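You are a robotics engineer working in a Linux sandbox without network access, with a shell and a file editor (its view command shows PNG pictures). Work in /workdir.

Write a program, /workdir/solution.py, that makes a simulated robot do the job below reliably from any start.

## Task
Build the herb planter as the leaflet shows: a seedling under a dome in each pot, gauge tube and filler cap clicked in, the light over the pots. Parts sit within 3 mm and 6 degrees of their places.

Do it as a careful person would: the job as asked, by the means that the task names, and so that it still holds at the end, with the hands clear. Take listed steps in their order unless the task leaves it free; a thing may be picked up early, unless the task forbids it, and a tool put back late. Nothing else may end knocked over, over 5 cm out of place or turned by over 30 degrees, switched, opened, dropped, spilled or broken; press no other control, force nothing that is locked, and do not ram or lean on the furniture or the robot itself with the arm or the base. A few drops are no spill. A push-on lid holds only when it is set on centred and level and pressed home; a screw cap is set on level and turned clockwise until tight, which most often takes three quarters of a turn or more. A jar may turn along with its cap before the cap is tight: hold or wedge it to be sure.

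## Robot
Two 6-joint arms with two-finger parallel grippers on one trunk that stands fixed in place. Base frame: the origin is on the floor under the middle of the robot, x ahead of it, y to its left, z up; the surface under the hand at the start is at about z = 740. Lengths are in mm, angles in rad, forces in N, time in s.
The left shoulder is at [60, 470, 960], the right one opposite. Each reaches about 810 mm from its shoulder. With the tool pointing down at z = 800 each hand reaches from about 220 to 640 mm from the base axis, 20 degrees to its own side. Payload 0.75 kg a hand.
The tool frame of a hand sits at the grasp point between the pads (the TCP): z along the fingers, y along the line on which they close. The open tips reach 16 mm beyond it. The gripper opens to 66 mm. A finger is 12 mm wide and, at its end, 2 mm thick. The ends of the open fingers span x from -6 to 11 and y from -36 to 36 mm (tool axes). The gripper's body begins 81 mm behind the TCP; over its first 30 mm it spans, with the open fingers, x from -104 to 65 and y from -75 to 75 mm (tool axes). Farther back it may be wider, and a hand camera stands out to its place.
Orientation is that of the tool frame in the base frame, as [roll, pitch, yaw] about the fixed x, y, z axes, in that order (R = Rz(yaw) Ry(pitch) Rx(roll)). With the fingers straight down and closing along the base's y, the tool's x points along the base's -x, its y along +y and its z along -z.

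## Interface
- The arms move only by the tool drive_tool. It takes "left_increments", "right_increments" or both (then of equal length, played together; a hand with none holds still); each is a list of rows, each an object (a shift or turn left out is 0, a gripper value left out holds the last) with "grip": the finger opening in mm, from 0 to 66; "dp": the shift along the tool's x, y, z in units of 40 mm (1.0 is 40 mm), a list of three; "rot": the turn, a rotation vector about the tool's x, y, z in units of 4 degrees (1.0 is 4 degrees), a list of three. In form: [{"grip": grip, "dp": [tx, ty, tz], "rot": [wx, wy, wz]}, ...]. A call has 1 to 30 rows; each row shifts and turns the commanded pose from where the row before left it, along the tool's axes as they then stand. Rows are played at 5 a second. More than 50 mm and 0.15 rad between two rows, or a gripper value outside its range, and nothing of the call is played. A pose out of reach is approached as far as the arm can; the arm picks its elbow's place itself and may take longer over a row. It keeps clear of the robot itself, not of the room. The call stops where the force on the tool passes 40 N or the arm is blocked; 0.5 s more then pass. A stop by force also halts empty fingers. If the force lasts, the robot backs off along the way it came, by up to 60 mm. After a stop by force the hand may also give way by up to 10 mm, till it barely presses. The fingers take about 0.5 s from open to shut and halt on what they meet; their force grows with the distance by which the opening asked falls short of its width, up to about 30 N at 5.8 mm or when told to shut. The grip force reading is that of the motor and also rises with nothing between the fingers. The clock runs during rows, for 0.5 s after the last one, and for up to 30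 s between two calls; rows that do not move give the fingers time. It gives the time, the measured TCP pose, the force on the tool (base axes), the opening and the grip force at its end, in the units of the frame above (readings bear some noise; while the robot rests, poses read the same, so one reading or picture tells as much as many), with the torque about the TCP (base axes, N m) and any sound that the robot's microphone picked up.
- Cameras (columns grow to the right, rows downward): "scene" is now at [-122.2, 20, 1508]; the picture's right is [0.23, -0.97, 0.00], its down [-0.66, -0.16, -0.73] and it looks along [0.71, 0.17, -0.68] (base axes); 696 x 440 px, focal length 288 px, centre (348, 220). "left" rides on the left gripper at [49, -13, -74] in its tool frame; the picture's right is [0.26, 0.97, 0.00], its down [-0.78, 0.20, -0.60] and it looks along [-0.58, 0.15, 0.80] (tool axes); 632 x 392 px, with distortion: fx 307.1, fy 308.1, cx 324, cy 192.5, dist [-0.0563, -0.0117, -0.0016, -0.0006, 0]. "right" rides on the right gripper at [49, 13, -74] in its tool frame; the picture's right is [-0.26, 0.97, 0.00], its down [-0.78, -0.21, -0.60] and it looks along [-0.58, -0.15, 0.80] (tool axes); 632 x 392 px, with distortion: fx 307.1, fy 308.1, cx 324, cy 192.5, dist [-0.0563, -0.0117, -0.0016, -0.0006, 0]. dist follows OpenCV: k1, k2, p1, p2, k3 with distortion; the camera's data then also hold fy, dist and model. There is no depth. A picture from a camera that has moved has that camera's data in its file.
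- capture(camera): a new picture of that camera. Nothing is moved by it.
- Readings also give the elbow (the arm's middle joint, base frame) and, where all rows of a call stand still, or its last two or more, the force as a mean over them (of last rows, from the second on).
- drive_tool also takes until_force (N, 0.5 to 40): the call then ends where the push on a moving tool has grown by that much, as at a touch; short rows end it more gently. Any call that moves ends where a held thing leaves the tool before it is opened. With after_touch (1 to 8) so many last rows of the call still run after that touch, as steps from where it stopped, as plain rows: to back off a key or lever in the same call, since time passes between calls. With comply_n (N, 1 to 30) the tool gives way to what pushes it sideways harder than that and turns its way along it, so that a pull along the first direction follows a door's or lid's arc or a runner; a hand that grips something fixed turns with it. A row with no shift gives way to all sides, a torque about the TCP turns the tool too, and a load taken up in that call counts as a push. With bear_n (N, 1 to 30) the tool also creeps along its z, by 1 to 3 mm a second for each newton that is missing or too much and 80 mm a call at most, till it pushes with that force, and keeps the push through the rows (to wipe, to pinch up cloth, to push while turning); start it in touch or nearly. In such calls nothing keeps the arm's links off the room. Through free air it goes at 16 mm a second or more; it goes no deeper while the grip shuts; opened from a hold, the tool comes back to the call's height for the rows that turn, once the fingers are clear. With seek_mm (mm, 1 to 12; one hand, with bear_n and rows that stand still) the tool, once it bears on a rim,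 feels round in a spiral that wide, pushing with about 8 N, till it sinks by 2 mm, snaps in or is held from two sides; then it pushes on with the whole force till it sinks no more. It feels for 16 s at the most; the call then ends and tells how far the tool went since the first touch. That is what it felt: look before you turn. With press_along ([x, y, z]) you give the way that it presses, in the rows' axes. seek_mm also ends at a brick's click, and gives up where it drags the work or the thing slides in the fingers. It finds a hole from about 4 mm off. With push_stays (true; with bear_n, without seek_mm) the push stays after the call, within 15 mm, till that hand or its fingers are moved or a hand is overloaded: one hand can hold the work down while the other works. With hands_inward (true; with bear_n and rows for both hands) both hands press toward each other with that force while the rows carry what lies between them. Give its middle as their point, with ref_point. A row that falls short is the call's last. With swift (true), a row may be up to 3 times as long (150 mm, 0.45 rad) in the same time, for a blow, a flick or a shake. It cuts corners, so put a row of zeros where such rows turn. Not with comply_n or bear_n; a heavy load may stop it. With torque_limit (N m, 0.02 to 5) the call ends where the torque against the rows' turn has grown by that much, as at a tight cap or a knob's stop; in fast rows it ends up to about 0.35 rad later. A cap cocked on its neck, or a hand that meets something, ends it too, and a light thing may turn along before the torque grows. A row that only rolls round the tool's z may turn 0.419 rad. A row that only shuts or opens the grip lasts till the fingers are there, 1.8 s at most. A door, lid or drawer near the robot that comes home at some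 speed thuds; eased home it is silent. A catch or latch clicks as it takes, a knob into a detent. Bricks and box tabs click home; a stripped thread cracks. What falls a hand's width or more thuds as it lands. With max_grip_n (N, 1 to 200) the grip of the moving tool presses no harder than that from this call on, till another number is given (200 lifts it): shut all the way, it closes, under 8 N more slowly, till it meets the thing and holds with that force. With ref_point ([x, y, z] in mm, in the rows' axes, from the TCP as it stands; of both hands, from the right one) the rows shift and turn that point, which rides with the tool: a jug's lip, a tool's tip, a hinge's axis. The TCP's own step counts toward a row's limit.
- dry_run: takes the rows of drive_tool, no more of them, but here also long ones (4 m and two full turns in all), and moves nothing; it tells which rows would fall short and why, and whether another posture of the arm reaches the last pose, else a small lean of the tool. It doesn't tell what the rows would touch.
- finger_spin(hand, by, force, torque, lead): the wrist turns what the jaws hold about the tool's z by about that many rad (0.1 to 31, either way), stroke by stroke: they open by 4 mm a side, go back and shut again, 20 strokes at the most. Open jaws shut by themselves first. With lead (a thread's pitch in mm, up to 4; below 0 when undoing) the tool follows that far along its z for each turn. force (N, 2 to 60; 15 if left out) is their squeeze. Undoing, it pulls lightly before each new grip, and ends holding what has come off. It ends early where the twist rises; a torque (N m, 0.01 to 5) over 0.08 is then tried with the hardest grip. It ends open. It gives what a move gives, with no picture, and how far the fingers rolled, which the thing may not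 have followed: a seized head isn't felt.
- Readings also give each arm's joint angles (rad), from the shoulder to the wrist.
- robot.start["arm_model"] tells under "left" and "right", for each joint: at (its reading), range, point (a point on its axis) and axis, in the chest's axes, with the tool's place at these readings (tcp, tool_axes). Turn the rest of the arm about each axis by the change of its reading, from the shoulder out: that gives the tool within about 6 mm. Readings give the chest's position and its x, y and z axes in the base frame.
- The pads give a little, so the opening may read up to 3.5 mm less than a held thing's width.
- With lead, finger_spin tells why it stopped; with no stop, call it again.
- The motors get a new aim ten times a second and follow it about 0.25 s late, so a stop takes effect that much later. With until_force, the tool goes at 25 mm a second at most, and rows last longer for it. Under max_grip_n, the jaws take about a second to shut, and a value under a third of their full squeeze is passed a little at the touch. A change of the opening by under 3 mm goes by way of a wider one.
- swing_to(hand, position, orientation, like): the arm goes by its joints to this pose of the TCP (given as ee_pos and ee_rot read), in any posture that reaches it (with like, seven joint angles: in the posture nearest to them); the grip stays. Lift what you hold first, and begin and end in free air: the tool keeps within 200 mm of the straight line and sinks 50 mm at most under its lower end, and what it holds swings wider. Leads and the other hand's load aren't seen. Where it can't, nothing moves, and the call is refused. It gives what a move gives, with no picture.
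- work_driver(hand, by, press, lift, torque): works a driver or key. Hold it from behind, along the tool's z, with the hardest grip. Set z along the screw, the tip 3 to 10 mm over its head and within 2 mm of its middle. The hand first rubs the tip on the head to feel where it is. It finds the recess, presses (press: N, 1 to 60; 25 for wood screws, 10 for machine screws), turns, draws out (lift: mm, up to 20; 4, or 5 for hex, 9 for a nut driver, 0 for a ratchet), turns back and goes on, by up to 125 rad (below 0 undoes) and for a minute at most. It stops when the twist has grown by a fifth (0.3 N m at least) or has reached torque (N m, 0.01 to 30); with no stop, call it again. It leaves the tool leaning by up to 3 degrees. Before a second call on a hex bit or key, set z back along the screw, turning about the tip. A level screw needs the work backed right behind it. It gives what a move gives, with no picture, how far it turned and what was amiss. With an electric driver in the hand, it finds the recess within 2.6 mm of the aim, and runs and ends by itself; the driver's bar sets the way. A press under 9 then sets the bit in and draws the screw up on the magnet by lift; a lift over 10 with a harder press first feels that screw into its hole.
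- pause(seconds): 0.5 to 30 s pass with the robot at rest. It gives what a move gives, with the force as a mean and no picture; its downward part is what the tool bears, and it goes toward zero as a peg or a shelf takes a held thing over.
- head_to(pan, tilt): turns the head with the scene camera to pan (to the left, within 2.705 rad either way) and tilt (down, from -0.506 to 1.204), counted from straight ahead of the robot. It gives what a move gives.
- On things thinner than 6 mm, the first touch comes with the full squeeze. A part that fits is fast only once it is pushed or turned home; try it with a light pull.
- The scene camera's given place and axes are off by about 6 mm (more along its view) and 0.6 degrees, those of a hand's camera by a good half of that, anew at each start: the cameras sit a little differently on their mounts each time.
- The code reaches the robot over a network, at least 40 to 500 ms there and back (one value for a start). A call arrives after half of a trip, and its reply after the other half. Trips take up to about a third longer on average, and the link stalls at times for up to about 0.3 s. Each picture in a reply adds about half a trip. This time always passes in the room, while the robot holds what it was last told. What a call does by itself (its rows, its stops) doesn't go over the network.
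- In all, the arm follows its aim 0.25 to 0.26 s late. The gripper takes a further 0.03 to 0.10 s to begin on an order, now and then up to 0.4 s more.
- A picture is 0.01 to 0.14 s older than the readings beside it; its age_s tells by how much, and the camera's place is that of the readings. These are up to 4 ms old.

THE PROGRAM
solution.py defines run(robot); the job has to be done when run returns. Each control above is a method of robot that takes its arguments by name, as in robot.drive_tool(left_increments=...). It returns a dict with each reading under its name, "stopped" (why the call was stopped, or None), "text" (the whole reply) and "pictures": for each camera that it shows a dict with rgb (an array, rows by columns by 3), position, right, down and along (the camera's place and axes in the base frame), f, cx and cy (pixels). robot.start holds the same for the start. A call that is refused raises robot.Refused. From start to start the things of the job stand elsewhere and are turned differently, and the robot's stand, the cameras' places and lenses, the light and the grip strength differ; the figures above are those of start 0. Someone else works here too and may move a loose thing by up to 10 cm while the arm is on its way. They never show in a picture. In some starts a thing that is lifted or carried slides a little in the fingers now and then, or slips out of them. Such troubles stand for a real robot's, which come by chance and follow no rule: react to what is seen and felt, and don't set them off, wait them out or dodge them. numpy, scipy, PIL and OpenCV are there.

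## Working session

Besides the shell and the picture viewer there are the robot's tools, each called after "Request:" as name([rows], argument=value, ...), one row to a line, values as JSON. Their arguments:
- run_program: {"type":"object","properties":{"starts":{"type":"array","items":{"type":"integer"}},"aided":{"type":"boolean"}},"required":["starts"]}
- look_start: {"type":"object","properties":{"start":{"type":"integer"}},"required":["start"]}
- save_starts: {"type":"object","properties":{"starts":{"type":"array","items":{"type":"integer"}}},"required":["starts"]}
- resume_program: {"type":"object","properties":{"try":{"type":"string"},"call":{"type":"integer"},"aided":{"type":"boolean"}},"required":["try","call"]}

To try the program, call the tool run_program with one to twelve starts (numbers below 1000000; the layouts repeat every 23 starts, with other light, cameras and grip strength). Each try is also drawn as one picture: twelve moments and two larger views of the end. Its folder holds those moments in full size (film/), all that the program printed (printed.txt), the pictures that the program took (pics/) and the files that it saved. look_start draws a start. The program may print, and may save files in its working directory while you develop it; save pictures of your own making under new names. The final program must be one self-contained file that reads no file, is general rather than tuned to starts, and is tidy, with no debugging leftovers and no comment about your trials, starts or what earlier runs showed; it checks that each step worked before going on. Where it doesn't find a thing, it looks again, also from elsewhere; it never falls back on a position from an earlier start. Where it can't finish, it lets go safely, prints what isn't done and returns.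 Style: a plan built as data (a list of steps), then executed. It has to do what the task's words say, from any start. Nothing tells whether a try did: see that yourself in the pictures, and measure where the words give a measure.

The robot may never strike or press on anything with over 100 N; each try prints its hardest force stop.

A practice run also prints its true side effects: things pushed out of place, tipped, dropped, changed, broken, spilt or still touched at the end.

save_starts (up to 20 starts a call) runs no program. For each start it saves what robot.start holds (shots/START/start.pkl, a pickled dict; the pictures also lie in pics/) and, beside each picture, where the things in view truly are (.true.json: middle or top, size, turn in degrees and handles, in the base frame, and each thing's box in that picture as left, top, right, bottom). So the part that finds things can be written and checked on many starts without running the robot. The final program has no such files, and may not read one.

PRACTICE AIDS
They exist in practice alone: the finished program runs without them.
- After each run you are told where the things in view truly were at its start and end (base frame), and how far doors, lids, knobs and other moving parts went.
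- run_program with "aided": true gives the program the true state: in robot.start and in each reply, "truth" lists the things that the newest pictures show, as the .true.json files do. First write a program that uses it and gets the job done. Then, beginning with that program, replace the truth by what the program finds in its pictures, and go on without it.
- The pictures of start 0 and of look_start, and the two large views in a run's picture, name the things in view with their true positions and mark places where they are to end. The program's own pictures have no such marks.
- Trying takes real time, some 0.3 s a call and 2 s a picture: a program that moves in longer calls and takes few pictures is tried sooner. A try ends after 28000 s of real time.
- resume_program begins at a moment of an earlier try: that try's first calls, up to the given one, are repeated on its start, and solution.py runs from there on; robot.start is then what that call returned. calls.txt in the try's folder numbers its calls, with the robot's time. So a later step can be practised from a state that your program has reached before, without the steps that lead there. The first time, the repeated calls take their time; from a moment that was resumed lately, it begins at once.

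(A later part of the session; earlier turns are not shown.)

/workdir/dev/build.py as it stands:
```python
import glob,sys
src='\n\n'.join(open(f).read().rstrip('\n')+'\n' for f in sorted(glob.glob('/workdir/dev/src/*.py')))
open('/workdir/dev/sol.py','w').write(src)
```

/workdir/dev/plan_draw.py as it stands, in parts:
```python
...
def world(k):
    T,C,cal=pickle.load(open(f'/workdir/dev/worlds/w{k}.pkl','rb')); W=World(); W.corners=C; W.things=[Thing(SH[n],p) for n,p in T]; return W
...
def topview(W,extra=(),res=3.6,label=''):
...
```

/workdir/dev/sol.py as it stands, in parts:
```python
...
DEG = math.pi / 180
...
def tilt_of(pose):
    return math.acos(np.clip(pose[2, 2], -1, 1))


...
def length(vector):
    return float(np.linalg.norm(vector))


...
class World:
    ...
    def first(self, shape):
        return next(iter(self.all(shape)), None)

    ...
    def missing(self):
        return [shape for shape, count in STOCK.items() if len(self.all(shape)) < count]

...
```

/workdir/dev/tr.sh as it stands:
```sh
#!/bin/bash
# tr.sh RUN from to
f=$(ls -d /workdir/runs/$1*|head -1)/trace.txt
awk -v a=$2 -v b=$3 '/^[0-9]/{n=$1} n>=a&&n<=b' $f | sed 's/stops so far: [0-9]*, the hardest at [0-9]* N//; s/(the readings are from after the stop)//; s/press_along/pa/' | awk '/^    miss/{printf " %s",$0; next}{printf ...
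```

View /workdir/start0/pics/000_scene.png

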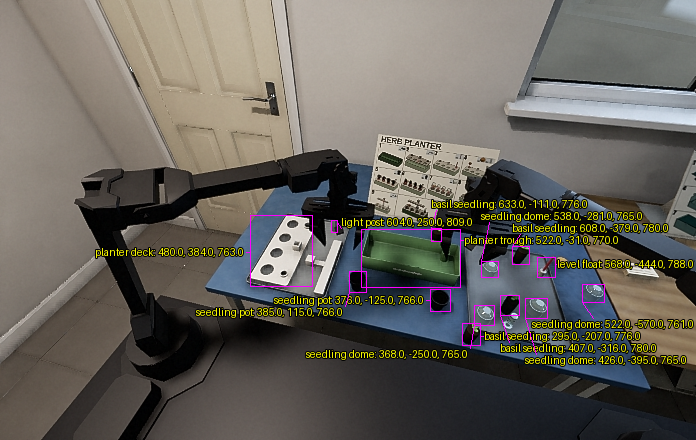

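```bash
cd /workdir/dev; cat dv.py | head -70; cat cache_worlds.py t20.py; python -c "
from plan_draw import *
for k in (19,20,21,22):
    W=world(k); print(k,[s.name for s in W.missing()],[(t.shape.name,round(tilt_of(t.pose)/DEG)) for t in W.things if tilt_of(t.pose)>.2])
"; ls ../runs/018_start0 | head -80; cat ../runs/018_start0/calls.txt | head -30
```

```text
import os; os.environ['OMP_NUM_THREADS']=os.environ['OPENBLAS_NUM_THREADS']='1'
import sys,pickle,time,glob; sys.path.insert(0,'/workdir/dev')
exec(open('/workdir/dev/build.py').read())
import sol; from sol import *
from show import sheet
np.set_printoptions(suppress=True,linewidth=170,precision=2)
def reading_of(rd,side): return frame(rd[side+'_ee_pos'],Rotation.from_euler('xyz',rd[side+'_ee_rot']).as_matrix())
MOUNT={'left':frame((48.6,-12.8,-73.9),turn((-0.544,-0.419,1.265))),'right':frame((48.6,12.8,-74.3),turn((-0.448,-0.583,1.760)))}
def load(run,cal=None):
    L=pickle.load(open(f'/workdir/runs/{run}/log.pkl','rb')); cal=cal or {s:Calibration(s,MOUNT[s]) for s in SHOULDER}
    V=[View(l['pic']) if l['cam']=='scene' else View(l['pic'],cal[l['cam']],l['read'][l['cam']+'_finger_gap']) for l in L]
    T={}
    for l in L:
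        for t in l['truth'] or []: T[(t['name'],tuple(np.round(np.array(t['centre'])/5)))]=t
    return V,cal,list(T.values()),L
NAMES={'planter trough':'TROUGH','planter deck':'DECK','seedling pot':'POT','basil seedling':'SEEDLING','seedling dome':'DOME','level float':'FLOAT','light post':'POST'}
def true_things(T):
    out=[]
    for t in T:
        if t['name'] in NAMES:
            th=Thing(getattr(sol,NAMES[t['name']]),upright(*t['centre'][:2],t['foot_top_z'][0],t['yaw']*DEG))
            if not any(length(o.middle-th.middle)<8 for o in out): out.append(th)
    return out
def draw(view,things,z=1,scene=None,gamma=1,crop=None,mask=True):
    im=(255*(view.rgb[...,::-1]/255.)**gamma).astype('u1')
    if mask:
        m=view.layer('open'); im[(m==0)&(cv2.dilate(m,np.ones((3,3)))>0)]=(255,0,255)
    im=cv2.resize(im,None,fx=z,fy=z,interpolation=cv2.INTER_CUBIC)
    for t in things:
        if not view.faces(t): continue
        o=Outline(view,t,things if scene is None else scene)
        if not len(o.points): continue
        o.measure(2); ok=(o.strength>0)&(abs(o.misses())<1.1)
        for u,k in zip((view.project(carry(t.pose,o.points))+.5)*z-.5,ok):
            cv2.circle(im,tuple(np.rint(u*8).astype(int).tolist()),8 if z>1.4 else 4,(0,255,255) if k else (0,0,255),-1,cv2.LINE_AA,3)
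    if crop is not None:
        c=(view.project(np.array(crop[0],float))*z).astype(int); r=int(crop[1]*z); im=np.pad(im,((r,r),(r,r),(0,0))); c=np.clip(c,0,[im.shape[1]-2*r,im.shape[0]-2*r]); im=im[c[1]:c[1]+2*r,c[0]:c[0]+2*r]
    return im

def topdown(v,z,x0=200,x1=850,y0=-650,y1=750,res=1.5):
    X,Y=np.meshgrid(np.arange(x1,x0,-res),np.arange(y1,y0,-res),indexing='ij'); u=v.project(np.stack([X,Y,0*X+z],-1)).astype('f4')
    return cv2.remap(v.rgb[...,::-1],u,None,cv2.INTER_LINEAR),v.look_up('open',u)
def runof(s): return ('011' if s<35 else '012')+f'_start{s}'
def calibrated(s):
    V,cal,T,L=load(runof(s)); S=true_things(T)
    for side in cal:
        vs=[v for v in V if v.calibration is cal[side]]; sup=find_mount(vs); assert sup>.6,(s,side,sup)
        cal[side].values[12:14]-=align(vs,[t for t in S if t.shape in(TROUGH,DECK,POT)]); [v.update() for v in vs]
    F=[Fit(t,spread_of(.4,.3,2 if t.shape is DECK else .1,.4)) for t in S]
    adjust(V,F,S,(10,7,5,3,2,2),True)
    for v in V: v.forget()
    return V,S,F

def truecal(s):
    f=f'/tmp/tc{s}.pkl'
    if not os.path.exists(f):
        V,S,F=calibrated(s); cal={v.calibration.side:v.calibration for v in V if v.calibration}
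        pickle.dump(({k:(c.values,c.seen_mount) for k,c in cal.items()},[v.slack for v in V],[(t.shape.name,t.pose,ff.support) for t,ff in zip(S,F)]),open(f,'wb'))
    C,SL,S=pickle.load(open(f,'rb')); V,cal,T,L=load(runof(s))
    for k in cal: cal[k].values[:]=C[k][0]; cal[k].seen_mount=C[k][1]
    for v,sl in zip(V,SL): v.slack[:]=sl; v.update()
    return V,[Thing(getattr(sol,n.upper()),p) for n,p,_ in S],[x[2] for x in S]

def compare(found,S):
    """rigid 2D fit, then residuals"""
    pairs=[]
    for t in S:
        c=[f for f in found if f.shape is t.shape]
        if c: pairs.append((t,min(c,key=lambda f:length(f.pose[:2,3]-t.pose[:2,3]))))
    A=np.array([t.pose[:2,3] for t,f in pairs]); B=np.array([f.pose[:2,3] for t,f in pairs]); ok=np.linalg.norm(A-B,axis=1)<25
from dv import *
for s in eval(sys.argv[1]):
    V,cal,T,L=load(runof(s)); W=World(); F=W.survey(V[0],V[1:])
    pickle.dump(([(t.shape.name,t.pose) for t in W.things],W.corners,{k:(c.values,c.seen_mount) for k,c in cal.items()}),open(f'/workdir/dev/worlds/w{s%23}.pkl','wb'))
    print(s,len(W.things),flush=True)
from dv import *
import resource
for s in eval(sys.argv[1]):
    V,cal,T,L=load(runof(s)); S=true_things(T); W=World(); t0=time.time()
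    F=W.survey(V[0],V[1:])
    print(s,'%.0fs'%(time.time()-t0),resource.getrusage(0).ru_maxrss//1000,'MB',compare(W.things,S),'minrating',min((round(float(f.rating),2),f.thing.shape.name) for f in F),len(F),flush=True)
    cv2.imwrite(f'/tmp/sc{s}.png',draw(V[0],W.things,1)[60:330,90:640])
19 [] [('leaflet', 30), ('gauge tube', 94)]
20 [] [('leaflet', 30)]
21 [] [('leaflet', 31)]
22 [] [('leaflet', 30)]
calls.txt
cp_deck.pkl
cp_deck_hover.pkl
cp_filler_cap.pkl
cp_filler_cap_hover.pkl
cp_float.pkl
cp_float_hover.pkl
cp_gauge_tube.pkl
cp_gauge_tube_hover.pkl
film
film.png
pics
printed.txt
solution.py
trace.txt
v0085.jpg
v0085.pkl
v0089.jpg
v0089.pkl
v0093.jpg
v0093.pkl
v0100.jpg
v0100.pkl
v0103.jpg
v0103.pkl
v0106.jpg
v0106.pkl
v0113.jpg
v0113.pkl
v0115.jpg
v0115.pkl
v0121.jpg
v0121.pkl
v0124.jpg
v0124.pkl
v0128.jpg
v0128.pkl
v0135.jpg
v0135.pkl
v0137.jpg
v0137.pkl
v0140.jpg
v0140.pkl
v0143.jpg
v0143.pkl
v0145.jpg
v0145.pkl
v0151.jpg
v0151.pkl
v0153.jpg
v0153.pkl
v0157.jpg
v0157.pkl
v0164.jpg
v0164.pkl
v0167.jpg
v0167.pkl
v0170.jpg
v0170.pkl
v0176.jpg
v0176.pkl
v0178.jpg
v0178.pkl
v0184.jpg
v0184.pkl
v0186.jpg
v0186.pkl
v0190.jpg
v0190.pkl
v0197.jpg
v0197.pkl
v0199.jpg
v0199.pkl
v0202.jpg
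v0202.pkl
v0210.jpg
v0210.pkl
v0213.jpg
v0213.pkl
v0219.jpg
1 4.2 s drive_tool
2 8.3 s drive_tool
3 9.6 s head_to
4 9.7 s capture
5 14.8 s drive_tool
6 14.9 s capture
7 18.4 s drive_tool
8 18.5 s capture
9 21.4 s drive_tool
10 21.6 s capture
11 24.8 s drive_tool
12 25.0 s capture
13 27.2 s drive_tool
14 27.4 s capture
15 30.7 s drive_tool
16 30.8 s capture
17 35.3 s drive_tool
18 35.4 s capture
19 39.1 s drive_tool
20 39.3 s capture
21 42.8 s drive_tool
22 42.9 s capture
23 47.0 s drive_tool
24 47.2 s capture
25 50.3 s drive_tool
26 54.1 s drive_tool
27 54.3 s capture
28 56.8 s drive_tool
29 57.0 s capture
30 60.3 s drive_tool
```

```bash
cd /workdir/dev; (python t40.py 19 2>&1 | tail -20) & (python t40.py 20 21 22 2>&1 | tail) ; wait
```

```text
Traceback (most recent call last):
  File "/workdir/dev/t40.py", line 21, in <module>
    t=r.thing if r else W.loose(st.shape)[0]
                        ~~~~~~~~~~~~~~~~~^^^
IndexError: list index out of range
20 11s 19 TR l0:0.0|(386 40 0) 3s|de l0:0.5|fl r39:5.1|fi r8:1.0|ga r39:4.6|po l24:2.4|po r16:1.4|po r8:0.5|po r0:0.1|se r32:4.2|se r16:3.1|se r8:1.8|se r0:1.0|do r24:2.5|do r16:1.0|do r8:0.3|do r0:0.3|po l0:0.0|la l0:0.1
21 68s 21 PO l0:0.0|PO l16:0.5|TR l8:0.1|(374 16 -45) 61s|de l0:1.0|fl r16:1.0|fi l24:2.5|ga r24:1.7|po l0:0.1|po r8:0.5|po l16:1.1|po l39:5.1|se r8:2.6|se r8:1.8|se r0:1.4|se r0:1.2|do l0:0.5|do r8:0.3|do r0:0.6|do r16:0.7|po l8:0.2|la l8:0.6
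22 28s 21 PO r0:0.0|PO r0:0.0|TR l16:0.6|(386 -32 -75) 21s|de l-10:3.7|fl r0:0.0|fi r24:2.9|ga r8:0.2|po r16:1.3|po r8:0.4|po r0:0.1|po r32:4.3|se r16:3.0|se r0:1.5|se r0:1.0|se r39:5.8|do r16:0.7|do r8:0.1|do r0:0.0|do r0:0.5|po l24:1.4|la l24:2.8
```

```bash
cd /workdir/dev; ./tr.sh 018 78 300 260 | head -150
```

```text
85 capture right
 refit trough step [ 0. 0. -1.1] [0.9 1.5 0. ] doubt [0.1 0.1 0.1] [0.3 0.2 0.5] rating 1.11 seen 262 vs truth [ 1.3 -1.7 -0.5]
 route 2.2 left tilt 16 q [0.26, 0.74, 1.44, 0.07, 1.24, -2.92] [0.86, 0.94, 0.88, 0.02, 1.04, -0.06]
86 166s r 22 [ 173.7 -555.4 1019.2] F [ 2.7 -1.7 1.8] gap 19.4 0.0 
87 170s l 18 [353.5 532.5 924.5] F [-5.3 -0.8 0. ] gap 66.1 0.0 
88 174s l 18 [471.6 337.3 841.9] F [-5. 1.6 1.7] gap 66.1 0.0 
89 capture left
 refit deck step [ 0. 0. -0.] [ 0.2 -0.3 0. ] doubt [0.1 0.1 0.1] [0.1 0.1 0.3] rating 1.02 seen 280 vs truth [ 1.2 -2. 3.6]
90 177s l 9 [479.9 341.4 822.3] F [-7.7 1.5 -0.2] gap 41.0 0.1 
91 179s l 5 [481.2 342.7 813.2] F [-2.5 0.2 1.6] gap 41.0 0.1 miss [ 0.5 -1.6 1.7] [-0.4 -0.1 -0. ]
92 180s l 4 [481.2 346.4 803. ] F [-3.1 1.5 2.4] gap 41.0 0.0 miss [ 0.4 2.1 -0.6] [ 0.3 0.4 -0.1]
93 capture left
 refit deck step [ 0. 0. -0.2] [ 0.7 -0.2 0. ] doubt [0.1 0.1 0.1] [0.2 0.1 0.2] rating 0.91 seen 284 vs truth [ 1.9 -2.1 3.6]
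94 182s l 3 [484. 345.1 799.6] F [-0.6 0.7 2.2] gap 41.0 0.0 miss [2.7 1.1 1. ] [ 0. -0.7 0.3]
95 184s l 6 [480. 343.8 782.4] F [-2.1 1.1 2.7] gap 41.0 0.0 miss [-1.3 -0.2 0.4] [0. 0.3 0.2]
96 185s l 3 [481.5 343.3 778.3] F [-0.5 -0.3 1.7] gap 41.0 0.0 miss [ 0.2 -0.6 0.3] [-0.2 -0.1 -0. ]
97 187s l 3 {'max_grip_n': 200} [481.4 343.5 778.1] F [-1. 1.1 3.9] gap 25.5 30.3 
98 189s l 8 [475. 345.6 801.1] F [ 0.6 0.1 -5.4] gap 25.5 29.9 miss [ -6.5 1.8 -17.1] [ 0.4 2.1 -0.3]
99 191s l 5 [480.9 343.3 818.4] F [ 2.1 -0.1 -5. ] gap 25.5 30.1 miss [-0.6 -0.5 0.2] [ 0.1 -0. -0.1]
100 capture left
 load deck step [-0.3 0.6 -0.1] [-1.1 0.3 0.4] doubt [0.2 0.1 0.1] [0.1 0.1 0.2] rating 0.88 seen 228 vs truth [ 1.8 -1.8 4. ]
101 196s l 19 [491.4 158.9 931.2] F [-8.2 6.9 -3.8] gap 25.5 30.3 
102 201s l 19 [387.4 -66.3 895.3] F [1.1 0.3 0.7] gap 25.5 29.8 
103 capture left
 load deck step [-0.2 0.4 0.3] [-0. 0.3 -1. ] doubt [0.1 0.1 0.1] [0.1 0.1 0.2] rating 0.86 seen 226 vs truth [ 0.3 -1.6 4. ]
 refit trough step [ 0. 0. -0.2] [-1.4 0.9 0. ] doubt [0.1 0.1 0.2] [1.3 0.9 0.9] rating 0.98 seen 76 vs truth [-0. -0.8 -0.5]
104 204s l 8 [464.2 -5. 858. ] F [-4.3 6.3 -0.9] gap 25.5 30.4 
105 206s l 5 [462.6 -5.9 849.3] F [ 1.3 -1.1 0.9] gap 25.5 29.9 miss [ 1.8 -1.3 4.2] [-0.1 -0.2 0.2]
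106 capture left
 load deck step [ 0. 0. -0.] [ 0.1 0.1 -0.1] doubt [0.1 0.1 0.1] [0.1 0.1 0.2] rating 0.87 seen 226 vs truth [ 1. -0.9 4.8]
 CHECKPOINT deck hover 106
107 208s l 5 [460.5 -4.3 840.4] F [ 1.9 -1.3 0.1] gap 25.5 29.7 miss [-0.1 0.6 1. ] [-0.1 -0.1 -0.2]
108 209s l 3 [460.2 -4. 838.7] F [-2.1 3.1 0.8] gap 25.5 29.8 miss [-0.4 0.9 -0. ] [-0.1 0. 0.1]
109 210s l 3 [459.4 -3.3 834.5] F [-8.2 9.8 -1.7] gap 25.5 30.0 miss [-1.3 1.5 -3.5] [0.4 0.5 0. ]
110 212s l 3 [461.5 -5.4 836.5] F [ 0.1 -1.9 -0.1] gap 25.5 29.2 miss [ 0.9 -0.5 -0.9] [ 0.1 -0. 0. ]
111 213s l 3 [461.4 -5.4 836.3] F [ 0.7 -1.9 -0.7] gap 25.5 29.5 miss [ 0.8 -0.5 -0.4] [ 0.2 -0.1 0. ]
112 216s l 10 {'bear_n': 3, 'pa': [0.3, 0.01, 0.96]} [462. -6.9 828.8] F [-1.1 0.4 7.9] gap 25.5 30.5 
 pressed 3 [ 1.5 -1.9 4.9]
113 capture left
 load deck step [-0.1 0.5 0.1] [-0.1 -0. 0.1] doubt [0.1 0.1 0.1] [0.1 0.1 0.2] rating 0.89 seen 226 vs truth [ 0.5 -0.8 3.7]
114 221s l 20 {'bear_n': 8, 'pa': [0.3, 0.01, 0.95]} [462. -6.9 828.8] F [-3.3 3.6 8.1] gap 25.5 30.3 
 pressed [ 1.5 -1.9 4.9]
115 capture left
 load deck step [-0. 0.1 0. ] [ 0. 0. -0.1] doubt [0.1 0.1 0.1] [0.1 0.1 0.2] rating 0.88 seen 226 vs truth [ 0.5 -0.7 3.7]
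116 223s l 3 [461.9 -6.9 828.7] F [0.6 0.4 7.4] gap 25.5 29.8 
117 224s l 3 [461.8 -7. 827. ] F [ 1.9 -3.1 2.3] gap 35.3 0.2 
118 227s l 9 [458.5 -3. 859.6] F [ 0.8 -2. -3.4] gap 35.3 0.1 
119 228s l 0 {'position': [458.5, -3.0, 874.6], 'orientation': [3.1, 0.27, 2.17]} [456.4 -0.2 863.6] F [-4.3 5.3 -0.2] gap 35.3 0.0 
 swing lag [ -2.1 2.8 -11. ] [ 0.4 11.8 10.9 -2.3 -0.8 0.8]
120 230s l 9 [359.8 84.9 978.9] F [ 5.5 -7. 0.2] gap 35.3 0.1 
121 capture left
 refit deck step [0. 0. 0.2] [ 0.3 -0.8 0. ] doubt [0.1 0.1 0.1] [0.3 0.3 0.5] rating 1.03 seen 289 vs truth [ 0.3 -1.3 2. ]
 rel [ 0. -0. 0.2 0.8 -0.3 -0. ]
 CHECKPOINT deck 121
 route 1.0 right tilt 16 q [0.05, 0.53, 1.63, -0.02, 0.71, 0.07] [0.67, 0.83, 1.05, -0.01, 0.99, 0.01]
122 236s l 20 [ 164.1 565.4 1021.1] F [1.6 2.4 1.4] gap 35.3 0.0 
123 239s r 15 [ 552.1 -439.3 895.8] F [-7.7 -0.3 -1.3] gap 19.4 0.0 
124 capture right
 refit float step [0. 0. 0.] [-0.7 -0.3 0. ] doubt [0.1 0.1 0. ] [0.5 0.2 0.9] rating 1.07 seen 50 vs truth [-0.9 -1.5 -0.1]
125 241s r 6 [ 562.7 -443.5 854.6] F [ 9.5 0. -1.9] gap 21.3 0.1 
126 243s r 4 [ 566.2 -445.7 862.7] F [ 7.4 -0.7 -3.2] gap 21.3 0.0 miss [-0.3 -1. -0.3] [-0.2 0.3 -0.2]
127 244s r 4 [ 568.1 -445.6 861.3] F [ 5.5 0.1 -0.2] gap 21.3 0.1 miss [ 1.6 -0.9 6.4] [-0.3 -0.8 -0.2]
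128 capture right
 refit float step [0. 0. 0.] [-0.7 0.3 0. ] doubt [0.1 0.1 0. ] [0.4 0.1 0.7] rating 1.04 seen 71 vs truth [-1.7 -1.2 -0.1]
129 246s r 5 [ 567.1 -444.2 857.8] F [-1.7 -0.4 1.8] gap 21.3 0.2 miss [1.3 0.2 7.9] [ 0.1 -1.1 0.2]
130 248s r 7 [ 565.3 -444.6 837.1] F [-2. 0.1 1.9] gap 21.3 0.1 miss [-0.6 -0.1 0.4] [ 0.1 0.1 -0.2]
131 249s r 3 [ 567. -444.4 833.8] F [-1.6 -0.3 2. ] gap 21.3 0.1 miss [1.1 0.1 1.1] [ 0.1 -0.2 0.2]
132 251s r 3 {'max_grip_n': 200} [ 566.9 -444.4 833.5] F [-0.1 -1.1 4.4] gap 4.6 29.6 
133 253s r 7 [ 560.8 -445. 855.5] F [ 1.7 0. -4. ] gap 4.6 29.4 miss [ -6. -0.8 -18.1] [-0.2 2.1 -0. ]
134 254s r 5 [ 566.5 -444.1 873. ] F [ 1. -0.3 -4.3] gap 4.6 30.4 miss [-0.3 0.1 -0.4] [ 0. 0.1 -0.2]
135 capture right
 load float step [ 0.1 -1.4 -0. ] [ 1.4 -0. 0.3] doubt [0.3 1.1 1. ] [1.2 0.2 1.2] rating 0.93 seen 70 vs truth [-1.3 -1.7 -1.3]
136 260s r 19 [492.9 -89.5 928.8] F [2.5 0.6 2.3] gap 4.6 30.1 
137 capture right
 load float step [ 0.4 -2.3 0. ] [2. 0.2 1.4] doubt [0.3 0.7 1. ] [0.9 0.2 1.4] rating 0.98 seen 71 vs truth [-0.9 -2.5 -1.7]
 refit deck step [ 0. 0. -0.1] [-0.3 0.4 0. ] doubt [0.1 0.1 0.1] [0.2 0.2 0.3] rating 0.95 seen 234 vs truth [ 0.1 -0.9 2. ]
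138 262s r 6 [534.6 -93. 922.9] F [-11.1 -8.7 -2.7] gap 4.6 29.8 
139 264s r 4 [535.9 -93.7 915.6] F [-3.4 -2.4 1.2] gap 4.6 30.4 miss [1.2 0.7 2.6] [ 0.3 -0.4 0.1]
140 capture right
 load float step [-0. 0.1 0. ] [ 0.1 0. -0. ] doubt [0.3 0.6 1. ] [0.8 0.2 1.2] rating 1.02 seen 71 vs truth [-0.2 -2.2 -2. ]
 CHECKPOINT float hover 140
141 266s r 4 [534.9 -94.5 909.5] F [-2.5 -1. 0.9] gap 4.6 30.0 miss [ 0.1 -0.1 1.2] [0.1 0. 0.1]
142 268s r 10 {'bear_n': 3, 'pa': [0.21, -0.0, 0.98]} [535.3 -94.6 883.7] F [1.2 1.6 3.1] gap 4.6 30.4 
 pressed 3 [ 0.4 -0.1 47.7]
143 capture right
 load float step [-0.1 0.7 -0. ] [-0.6 -0. -0.1] doubt [0.4 1.4 1. ] [1.4 0.3 1.4] rating 0.97 seen 57 vs truth [-1. -2.3 -1.7]
144 273s r 20 {'bear_n': 3, 'pa': [0.22, -0.0, 0.98]} [535.6 -94.9 836. ] F [0.9 0.1 8.3] gap 4.6 29.9 
 pressed [ 0.5 -0.2 -0. ]
145 capture right
 load float step [ 0.4 -0.2 -0.1] [-0. -0.1 -0. ] doubt [0.8 3.3 1. ] [1.6 0.3 2. ] rating 0.77 seen 12 vs truth [-1.1 -3.1 -1.5]
146 275s r 3 [535.4 -95. 836. ] F [-0.2 -0.9 5.6] gap 4.6 30.3 
147 277s r 3 [535.7 -94.9 836.1] F [4.8 3.3 0.2] gap 15.6 0.1 
148 279s r 9 [531.6 -97. 866.6] F [ 1. 2.1 -3.4] gap 15.6 0.1 
149 280s r 0 {'position': [531.6, -97.0, 881.6], 'orientation': [3.13, 0.15, -2.46]} [529.4 -99.2 872.9] F [-9.2 -7. -0.7] gap 15.6 0.2 
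 swing lag [-2.2 -2.2 -8.7] [-0.6 13.1 1.8 -0.1 8.1 -2.5]
150 282s r 5 [ 504.1 -110.9 847.1] F [11.7 9.3 -2.3] gap 15.6 0.1 
151 capture right
 refit float step [0. 0. 0.] [ 1.2 -0.1 0. ] doubt [0.1 0.1 0. ] [1. 0.5 1. ] rating 0.78 seen 27 vs truth [ 0.9 -1.3 -1.7]
 rel [-0. -0. 0. 0.9 -0.8 0. ]
 CHECKPOINT float 151
 route 2.6 right tilt 24 q [-0.03, 0.81, 1.41, -0.32, 0.56, 0.66] [1.04, 0.93, 0.93, -0.07, 0.88, 0.15]
152 287s r 16 [ 619.6 -509.5 829. ] F [ 0.5 -0.4 2.7] gap 15.6 0.0 
153 capture right
 refit filler cap step [0. 0. 0.] [-0.2 -0.3 0. ] doubt [0.1 0.1 0. ] [0.2 0.2 0.7] rating 1.02 seen 59 vs truth 
154 289s r 7 [ 621.8 -520.4 775.9] F [ 6.2 -0.7 -4.5] gap 50.5 0.1 
155 291s r 6 [ 628.3 -520.5 785.6] F [ 4.8 -2. -3.9] gap 50.5 0.0 miss [-2. -0.4 -3. ] [-0.1 0.4 0.1]
156 292s r 4 [ 630.5 -518.3 787. ] F [-0.4 0.2 -0.5] gap 50.5 0.0 miss [0.2 1.9 6.5] [-0.1 -0.2 0. ]
157 capture right
 refit filler cap step [ 0. 0. -0.] [-0.3 0.3 0. ] doubt [0.1 0.1 0. ] [0.2 0.2 0.3] rating 0.98 seen 90 vs truth 
158 294s r 5 [ 635. -518.2 787.8] F [-4.5 0.2 2. ] gap 50.5 0.0 miss [ 5. 1.8 12.3] [-0. -1.6 0.2]
159 297s r 7 [ 630.4 -521.8 766.4] F [-3.8 0.6 2.4] gap 50.5 0.1 miss [ 0.4 -1.8 0.1] [-0.3 -0.1 -0. ]
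160 298s r 3 [ 629.5 -521.5 762.2] F [-4.2 0.2 2.5] gap 50.5 0.1 miss [-0.6 -1.5 -0.1] [-0.2 0.2 -0.2]
161 299s r 3 {'max_grip_n': 200} [ 629.8 -521.4 762.2] F [-7. -0.3 2.8] gap 32.3 30.6 
162 301s r 7 [ 625. -521.4 783.4] F [ 3.3 -1. -4.8] gap 32.3 30.0 miss [ -4.7 -0.3 -18.8] [ 0. 1.6 -0.3]
163 303s r 5 [ 629.7 -519.8 803.2] F [ 7.1 0.8 -4.7] gap 32.3 30.4 miss [0. 1.3 1.1] [0.2 0.1 0.5]
164 capture right
 load filler cap step [ 0.3 -0.8 -0. ] [ 0.2 -0.1 0.8] doubt [0.7 0.4 1. ] [0.2 0.2 0.5] rating 0.81 seen 64 vs truth 
165 308s r 18 [ 609.9 -205. 898.1] F [-8.7 -3.3 -0.5] gap 32.3 30.5 
166 312s r 18 [396.5 80.8 862.6] F [0.3 1.5 3.8] gap 32.3 30.1 
167 capture right
 load filler cap step [ 0.2 -0. -0. ] [-0.2 -0.1 0.4] doubt [0.7 0.4 1. ] [0.2 0.2 0.5] rating 0.76 seen 64 vs truth 
 refit deck step [0. 0. 0.1] [-0.2 -1. 0. ] doubt [0.1 0.1 0.1] [0.2 0.1 0.2] rating 0.83 seen 245 vs truth [-0.2 -1.9 2. ]
168 315s r 5 [394.9 79.8 853.8] F [1.8 3.2 2.6] gap 32.3 30.3 
169 316s r 5 [393.7 75.2 840.6] F [-4.5 -7.1 0.1] gap 32.3 29.8 miss [-0.9 -1.4 -1.6] [-0.4 0.3 -0. ]
170 capture right
 load filler cap step [ 0.3 -0.2 -0.1] [ 0.2 0. -0.3] doubt [0.7 0.5 1. ] [0.2 0.2 0.5] rating 0.81 seen 63 vs truth 
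 CHECKPOINT filler cap hover 170
171 318s r 3 [394.5 75.9 836.9] F [-4.4 -6.9 1.5] gap 32.3 30.0 miss [-0.3 -0.9 -0.1] [-0.3 0.3 -0. ]
172 319s r 3 [395.6 77.6 837.6] F [1.2 1.8 1.7] gap 32.3 30.0 miss [0.8 0.8 1.3] [ 0.2 -0.1 -0. ]
173 321s r 3 [395.6 77.6 836.7] F [2.8 3.4 1.3] gap 32.3 30.4 miss [0.8 0.8 1.1] [ 0.3 -0.2 -0. ]
174 322s r 3 [395.3 76.8 835.4] F [-4.9 -9.1 0.3] gap 32.3 29.8 miss [ 0.5 -0. 0.5] [0. 0. 0.1]
175 324s r 10 {'bear_n': 3, 'pa': [0.38, -0.01, 0.92]} [396.6 77.9 827.7] F [-2.1 -3.7 7.1] gap 32.3 30.0 
 pressed 3 [1.7 1.1 4.7]
176 capture right
 load filler cap step [-0.7 0. 0.1] [ 0.1 0.1 -0.4] doubt [0.7 0.4 1. ] [0.2 0.1 0.4] rating 0.98 seen 64 vs truth 
177 330s r 20 {'bear_n': 20, 'pa': [0.39, -0.0, 0.92]} [402.9 82.8 827.2] F [-2. -2.8 21.2] gap 32.7 30.2 heard: snap
 pressed [7.9 6. 4.4]
178 capture right
 load filler cap step [-0.3 6.6 0.1] [-0.8 -0.2 -0. ] doubt [0.7 0.4 0.9] [0.2 0.2 0.5] rating 0.87 seen 64 vs truth 
179 332s r 3 [403. 83. 827.2] F [ -7.1 -12. 18.8] gap 32.7 30.3 
180 333s r 3 [401.4 81.9 821.1] F [-0.3 -0.5 18.4] gap 45.2 2.2 
181 335s r 9 [393.4 72.3 831. ] F [ 7.3 11.2 -2.1] gap 44.5 0.3 
182 336s r 0 {'position': [393.4, 72.3, 846.0], 'orientation': [-3.14, 0.37, -2.21]} [389.9 67.4 828.5] F [-3.5 -5.4 -1.2] gap 44.5 0.1 
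 swing lag [ -3.5 -4.9 -17.5] [ 0.3 15.1 24.1 1.5 -11.3 0.8]
183 338s r 6 [369.9 48.4 858.7] F [ 7.6 11.9 -2.8] gap 44.5 0.0 
184 capture right
 refit filler cap step [0. 0. 0.] [2.4 2.1 0. ] doubt [0.1 0.1 0. ] [0.5 0.5 0.7] rating 0.86 seen 64 vs truth 
 rel [-0. -0. 0. 3.1 -0.7 0. ]
 CHECKPOINT filler cap 184
```

```bash
cd /workdir/dev; sed -i 's/        t=r.thing if r else W.loose(st.shape)\[0\]/        t=r.thing if r and r.final else W.loose(st.shape)[0]/' t40.py; python t40.py 19; python - <<'E'
from plan_draw import *
W=world(19); cv2.imwrite('/tmp/top.png',topview(W,res=1.5))
t=W.first(TUBE); print(t.pose, [(o.shape.name,round(length(o.middle-t.middle))) for o in W.things if length(o.middle-t.middle)<150])
for s in TUBE.stances: print(s.round(2))
E
```

```text
19 55s 26 PO r0:0.0|FI r0:0.0|TR l0:0.5|TR l0:0.0|(350 52 -90) 37s|de l0:0.6|fl r0:0.0|fi r39:6.2|DO r0:0.0|PO r0:0.0|PO r0:0.0|PO r0:0.0|PO r0:0.0|po r32:4.7|po r16:1.9|po r8:0.4|po r39:5.9|se l32:4.4|se r24:3.3|se r24:3.7|se r39:5.6|do l16:0.8|do r16:1.4|do r8:0.3|do r24:2.6|po l8:0.2|la l8:0.3
[[   0.      1.     -0.    561.  ]
 [   0.07   -0.     -1.   -366.18]
 [  -1.     -0.     -0.07  752.55]
 [   0.      0.      0.      1.  ]] [('pot', 127), ('float', 62), ('dome', 105), ('gauge tube', 0)]
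[[1. 0. 0. 0.]
 [0. 1. 0. 0.]
 [0. 0. 1. 0.]
 [0. 0. 0. 1.]]
[[ -0.07   0.     1.   -29.53]
 [  0.     1.     0.     0.  ]
 [ -1.     0.    -0.07  12.58]
 [  0.     0.     0.     1.  ]]
[[-1.   0.   0.  -0. ]
 [ 0.   1.   0.   0. ]
 [-0.   0.  -1.  59.2]
 [ 0.   0.   0.   1. ]]
```

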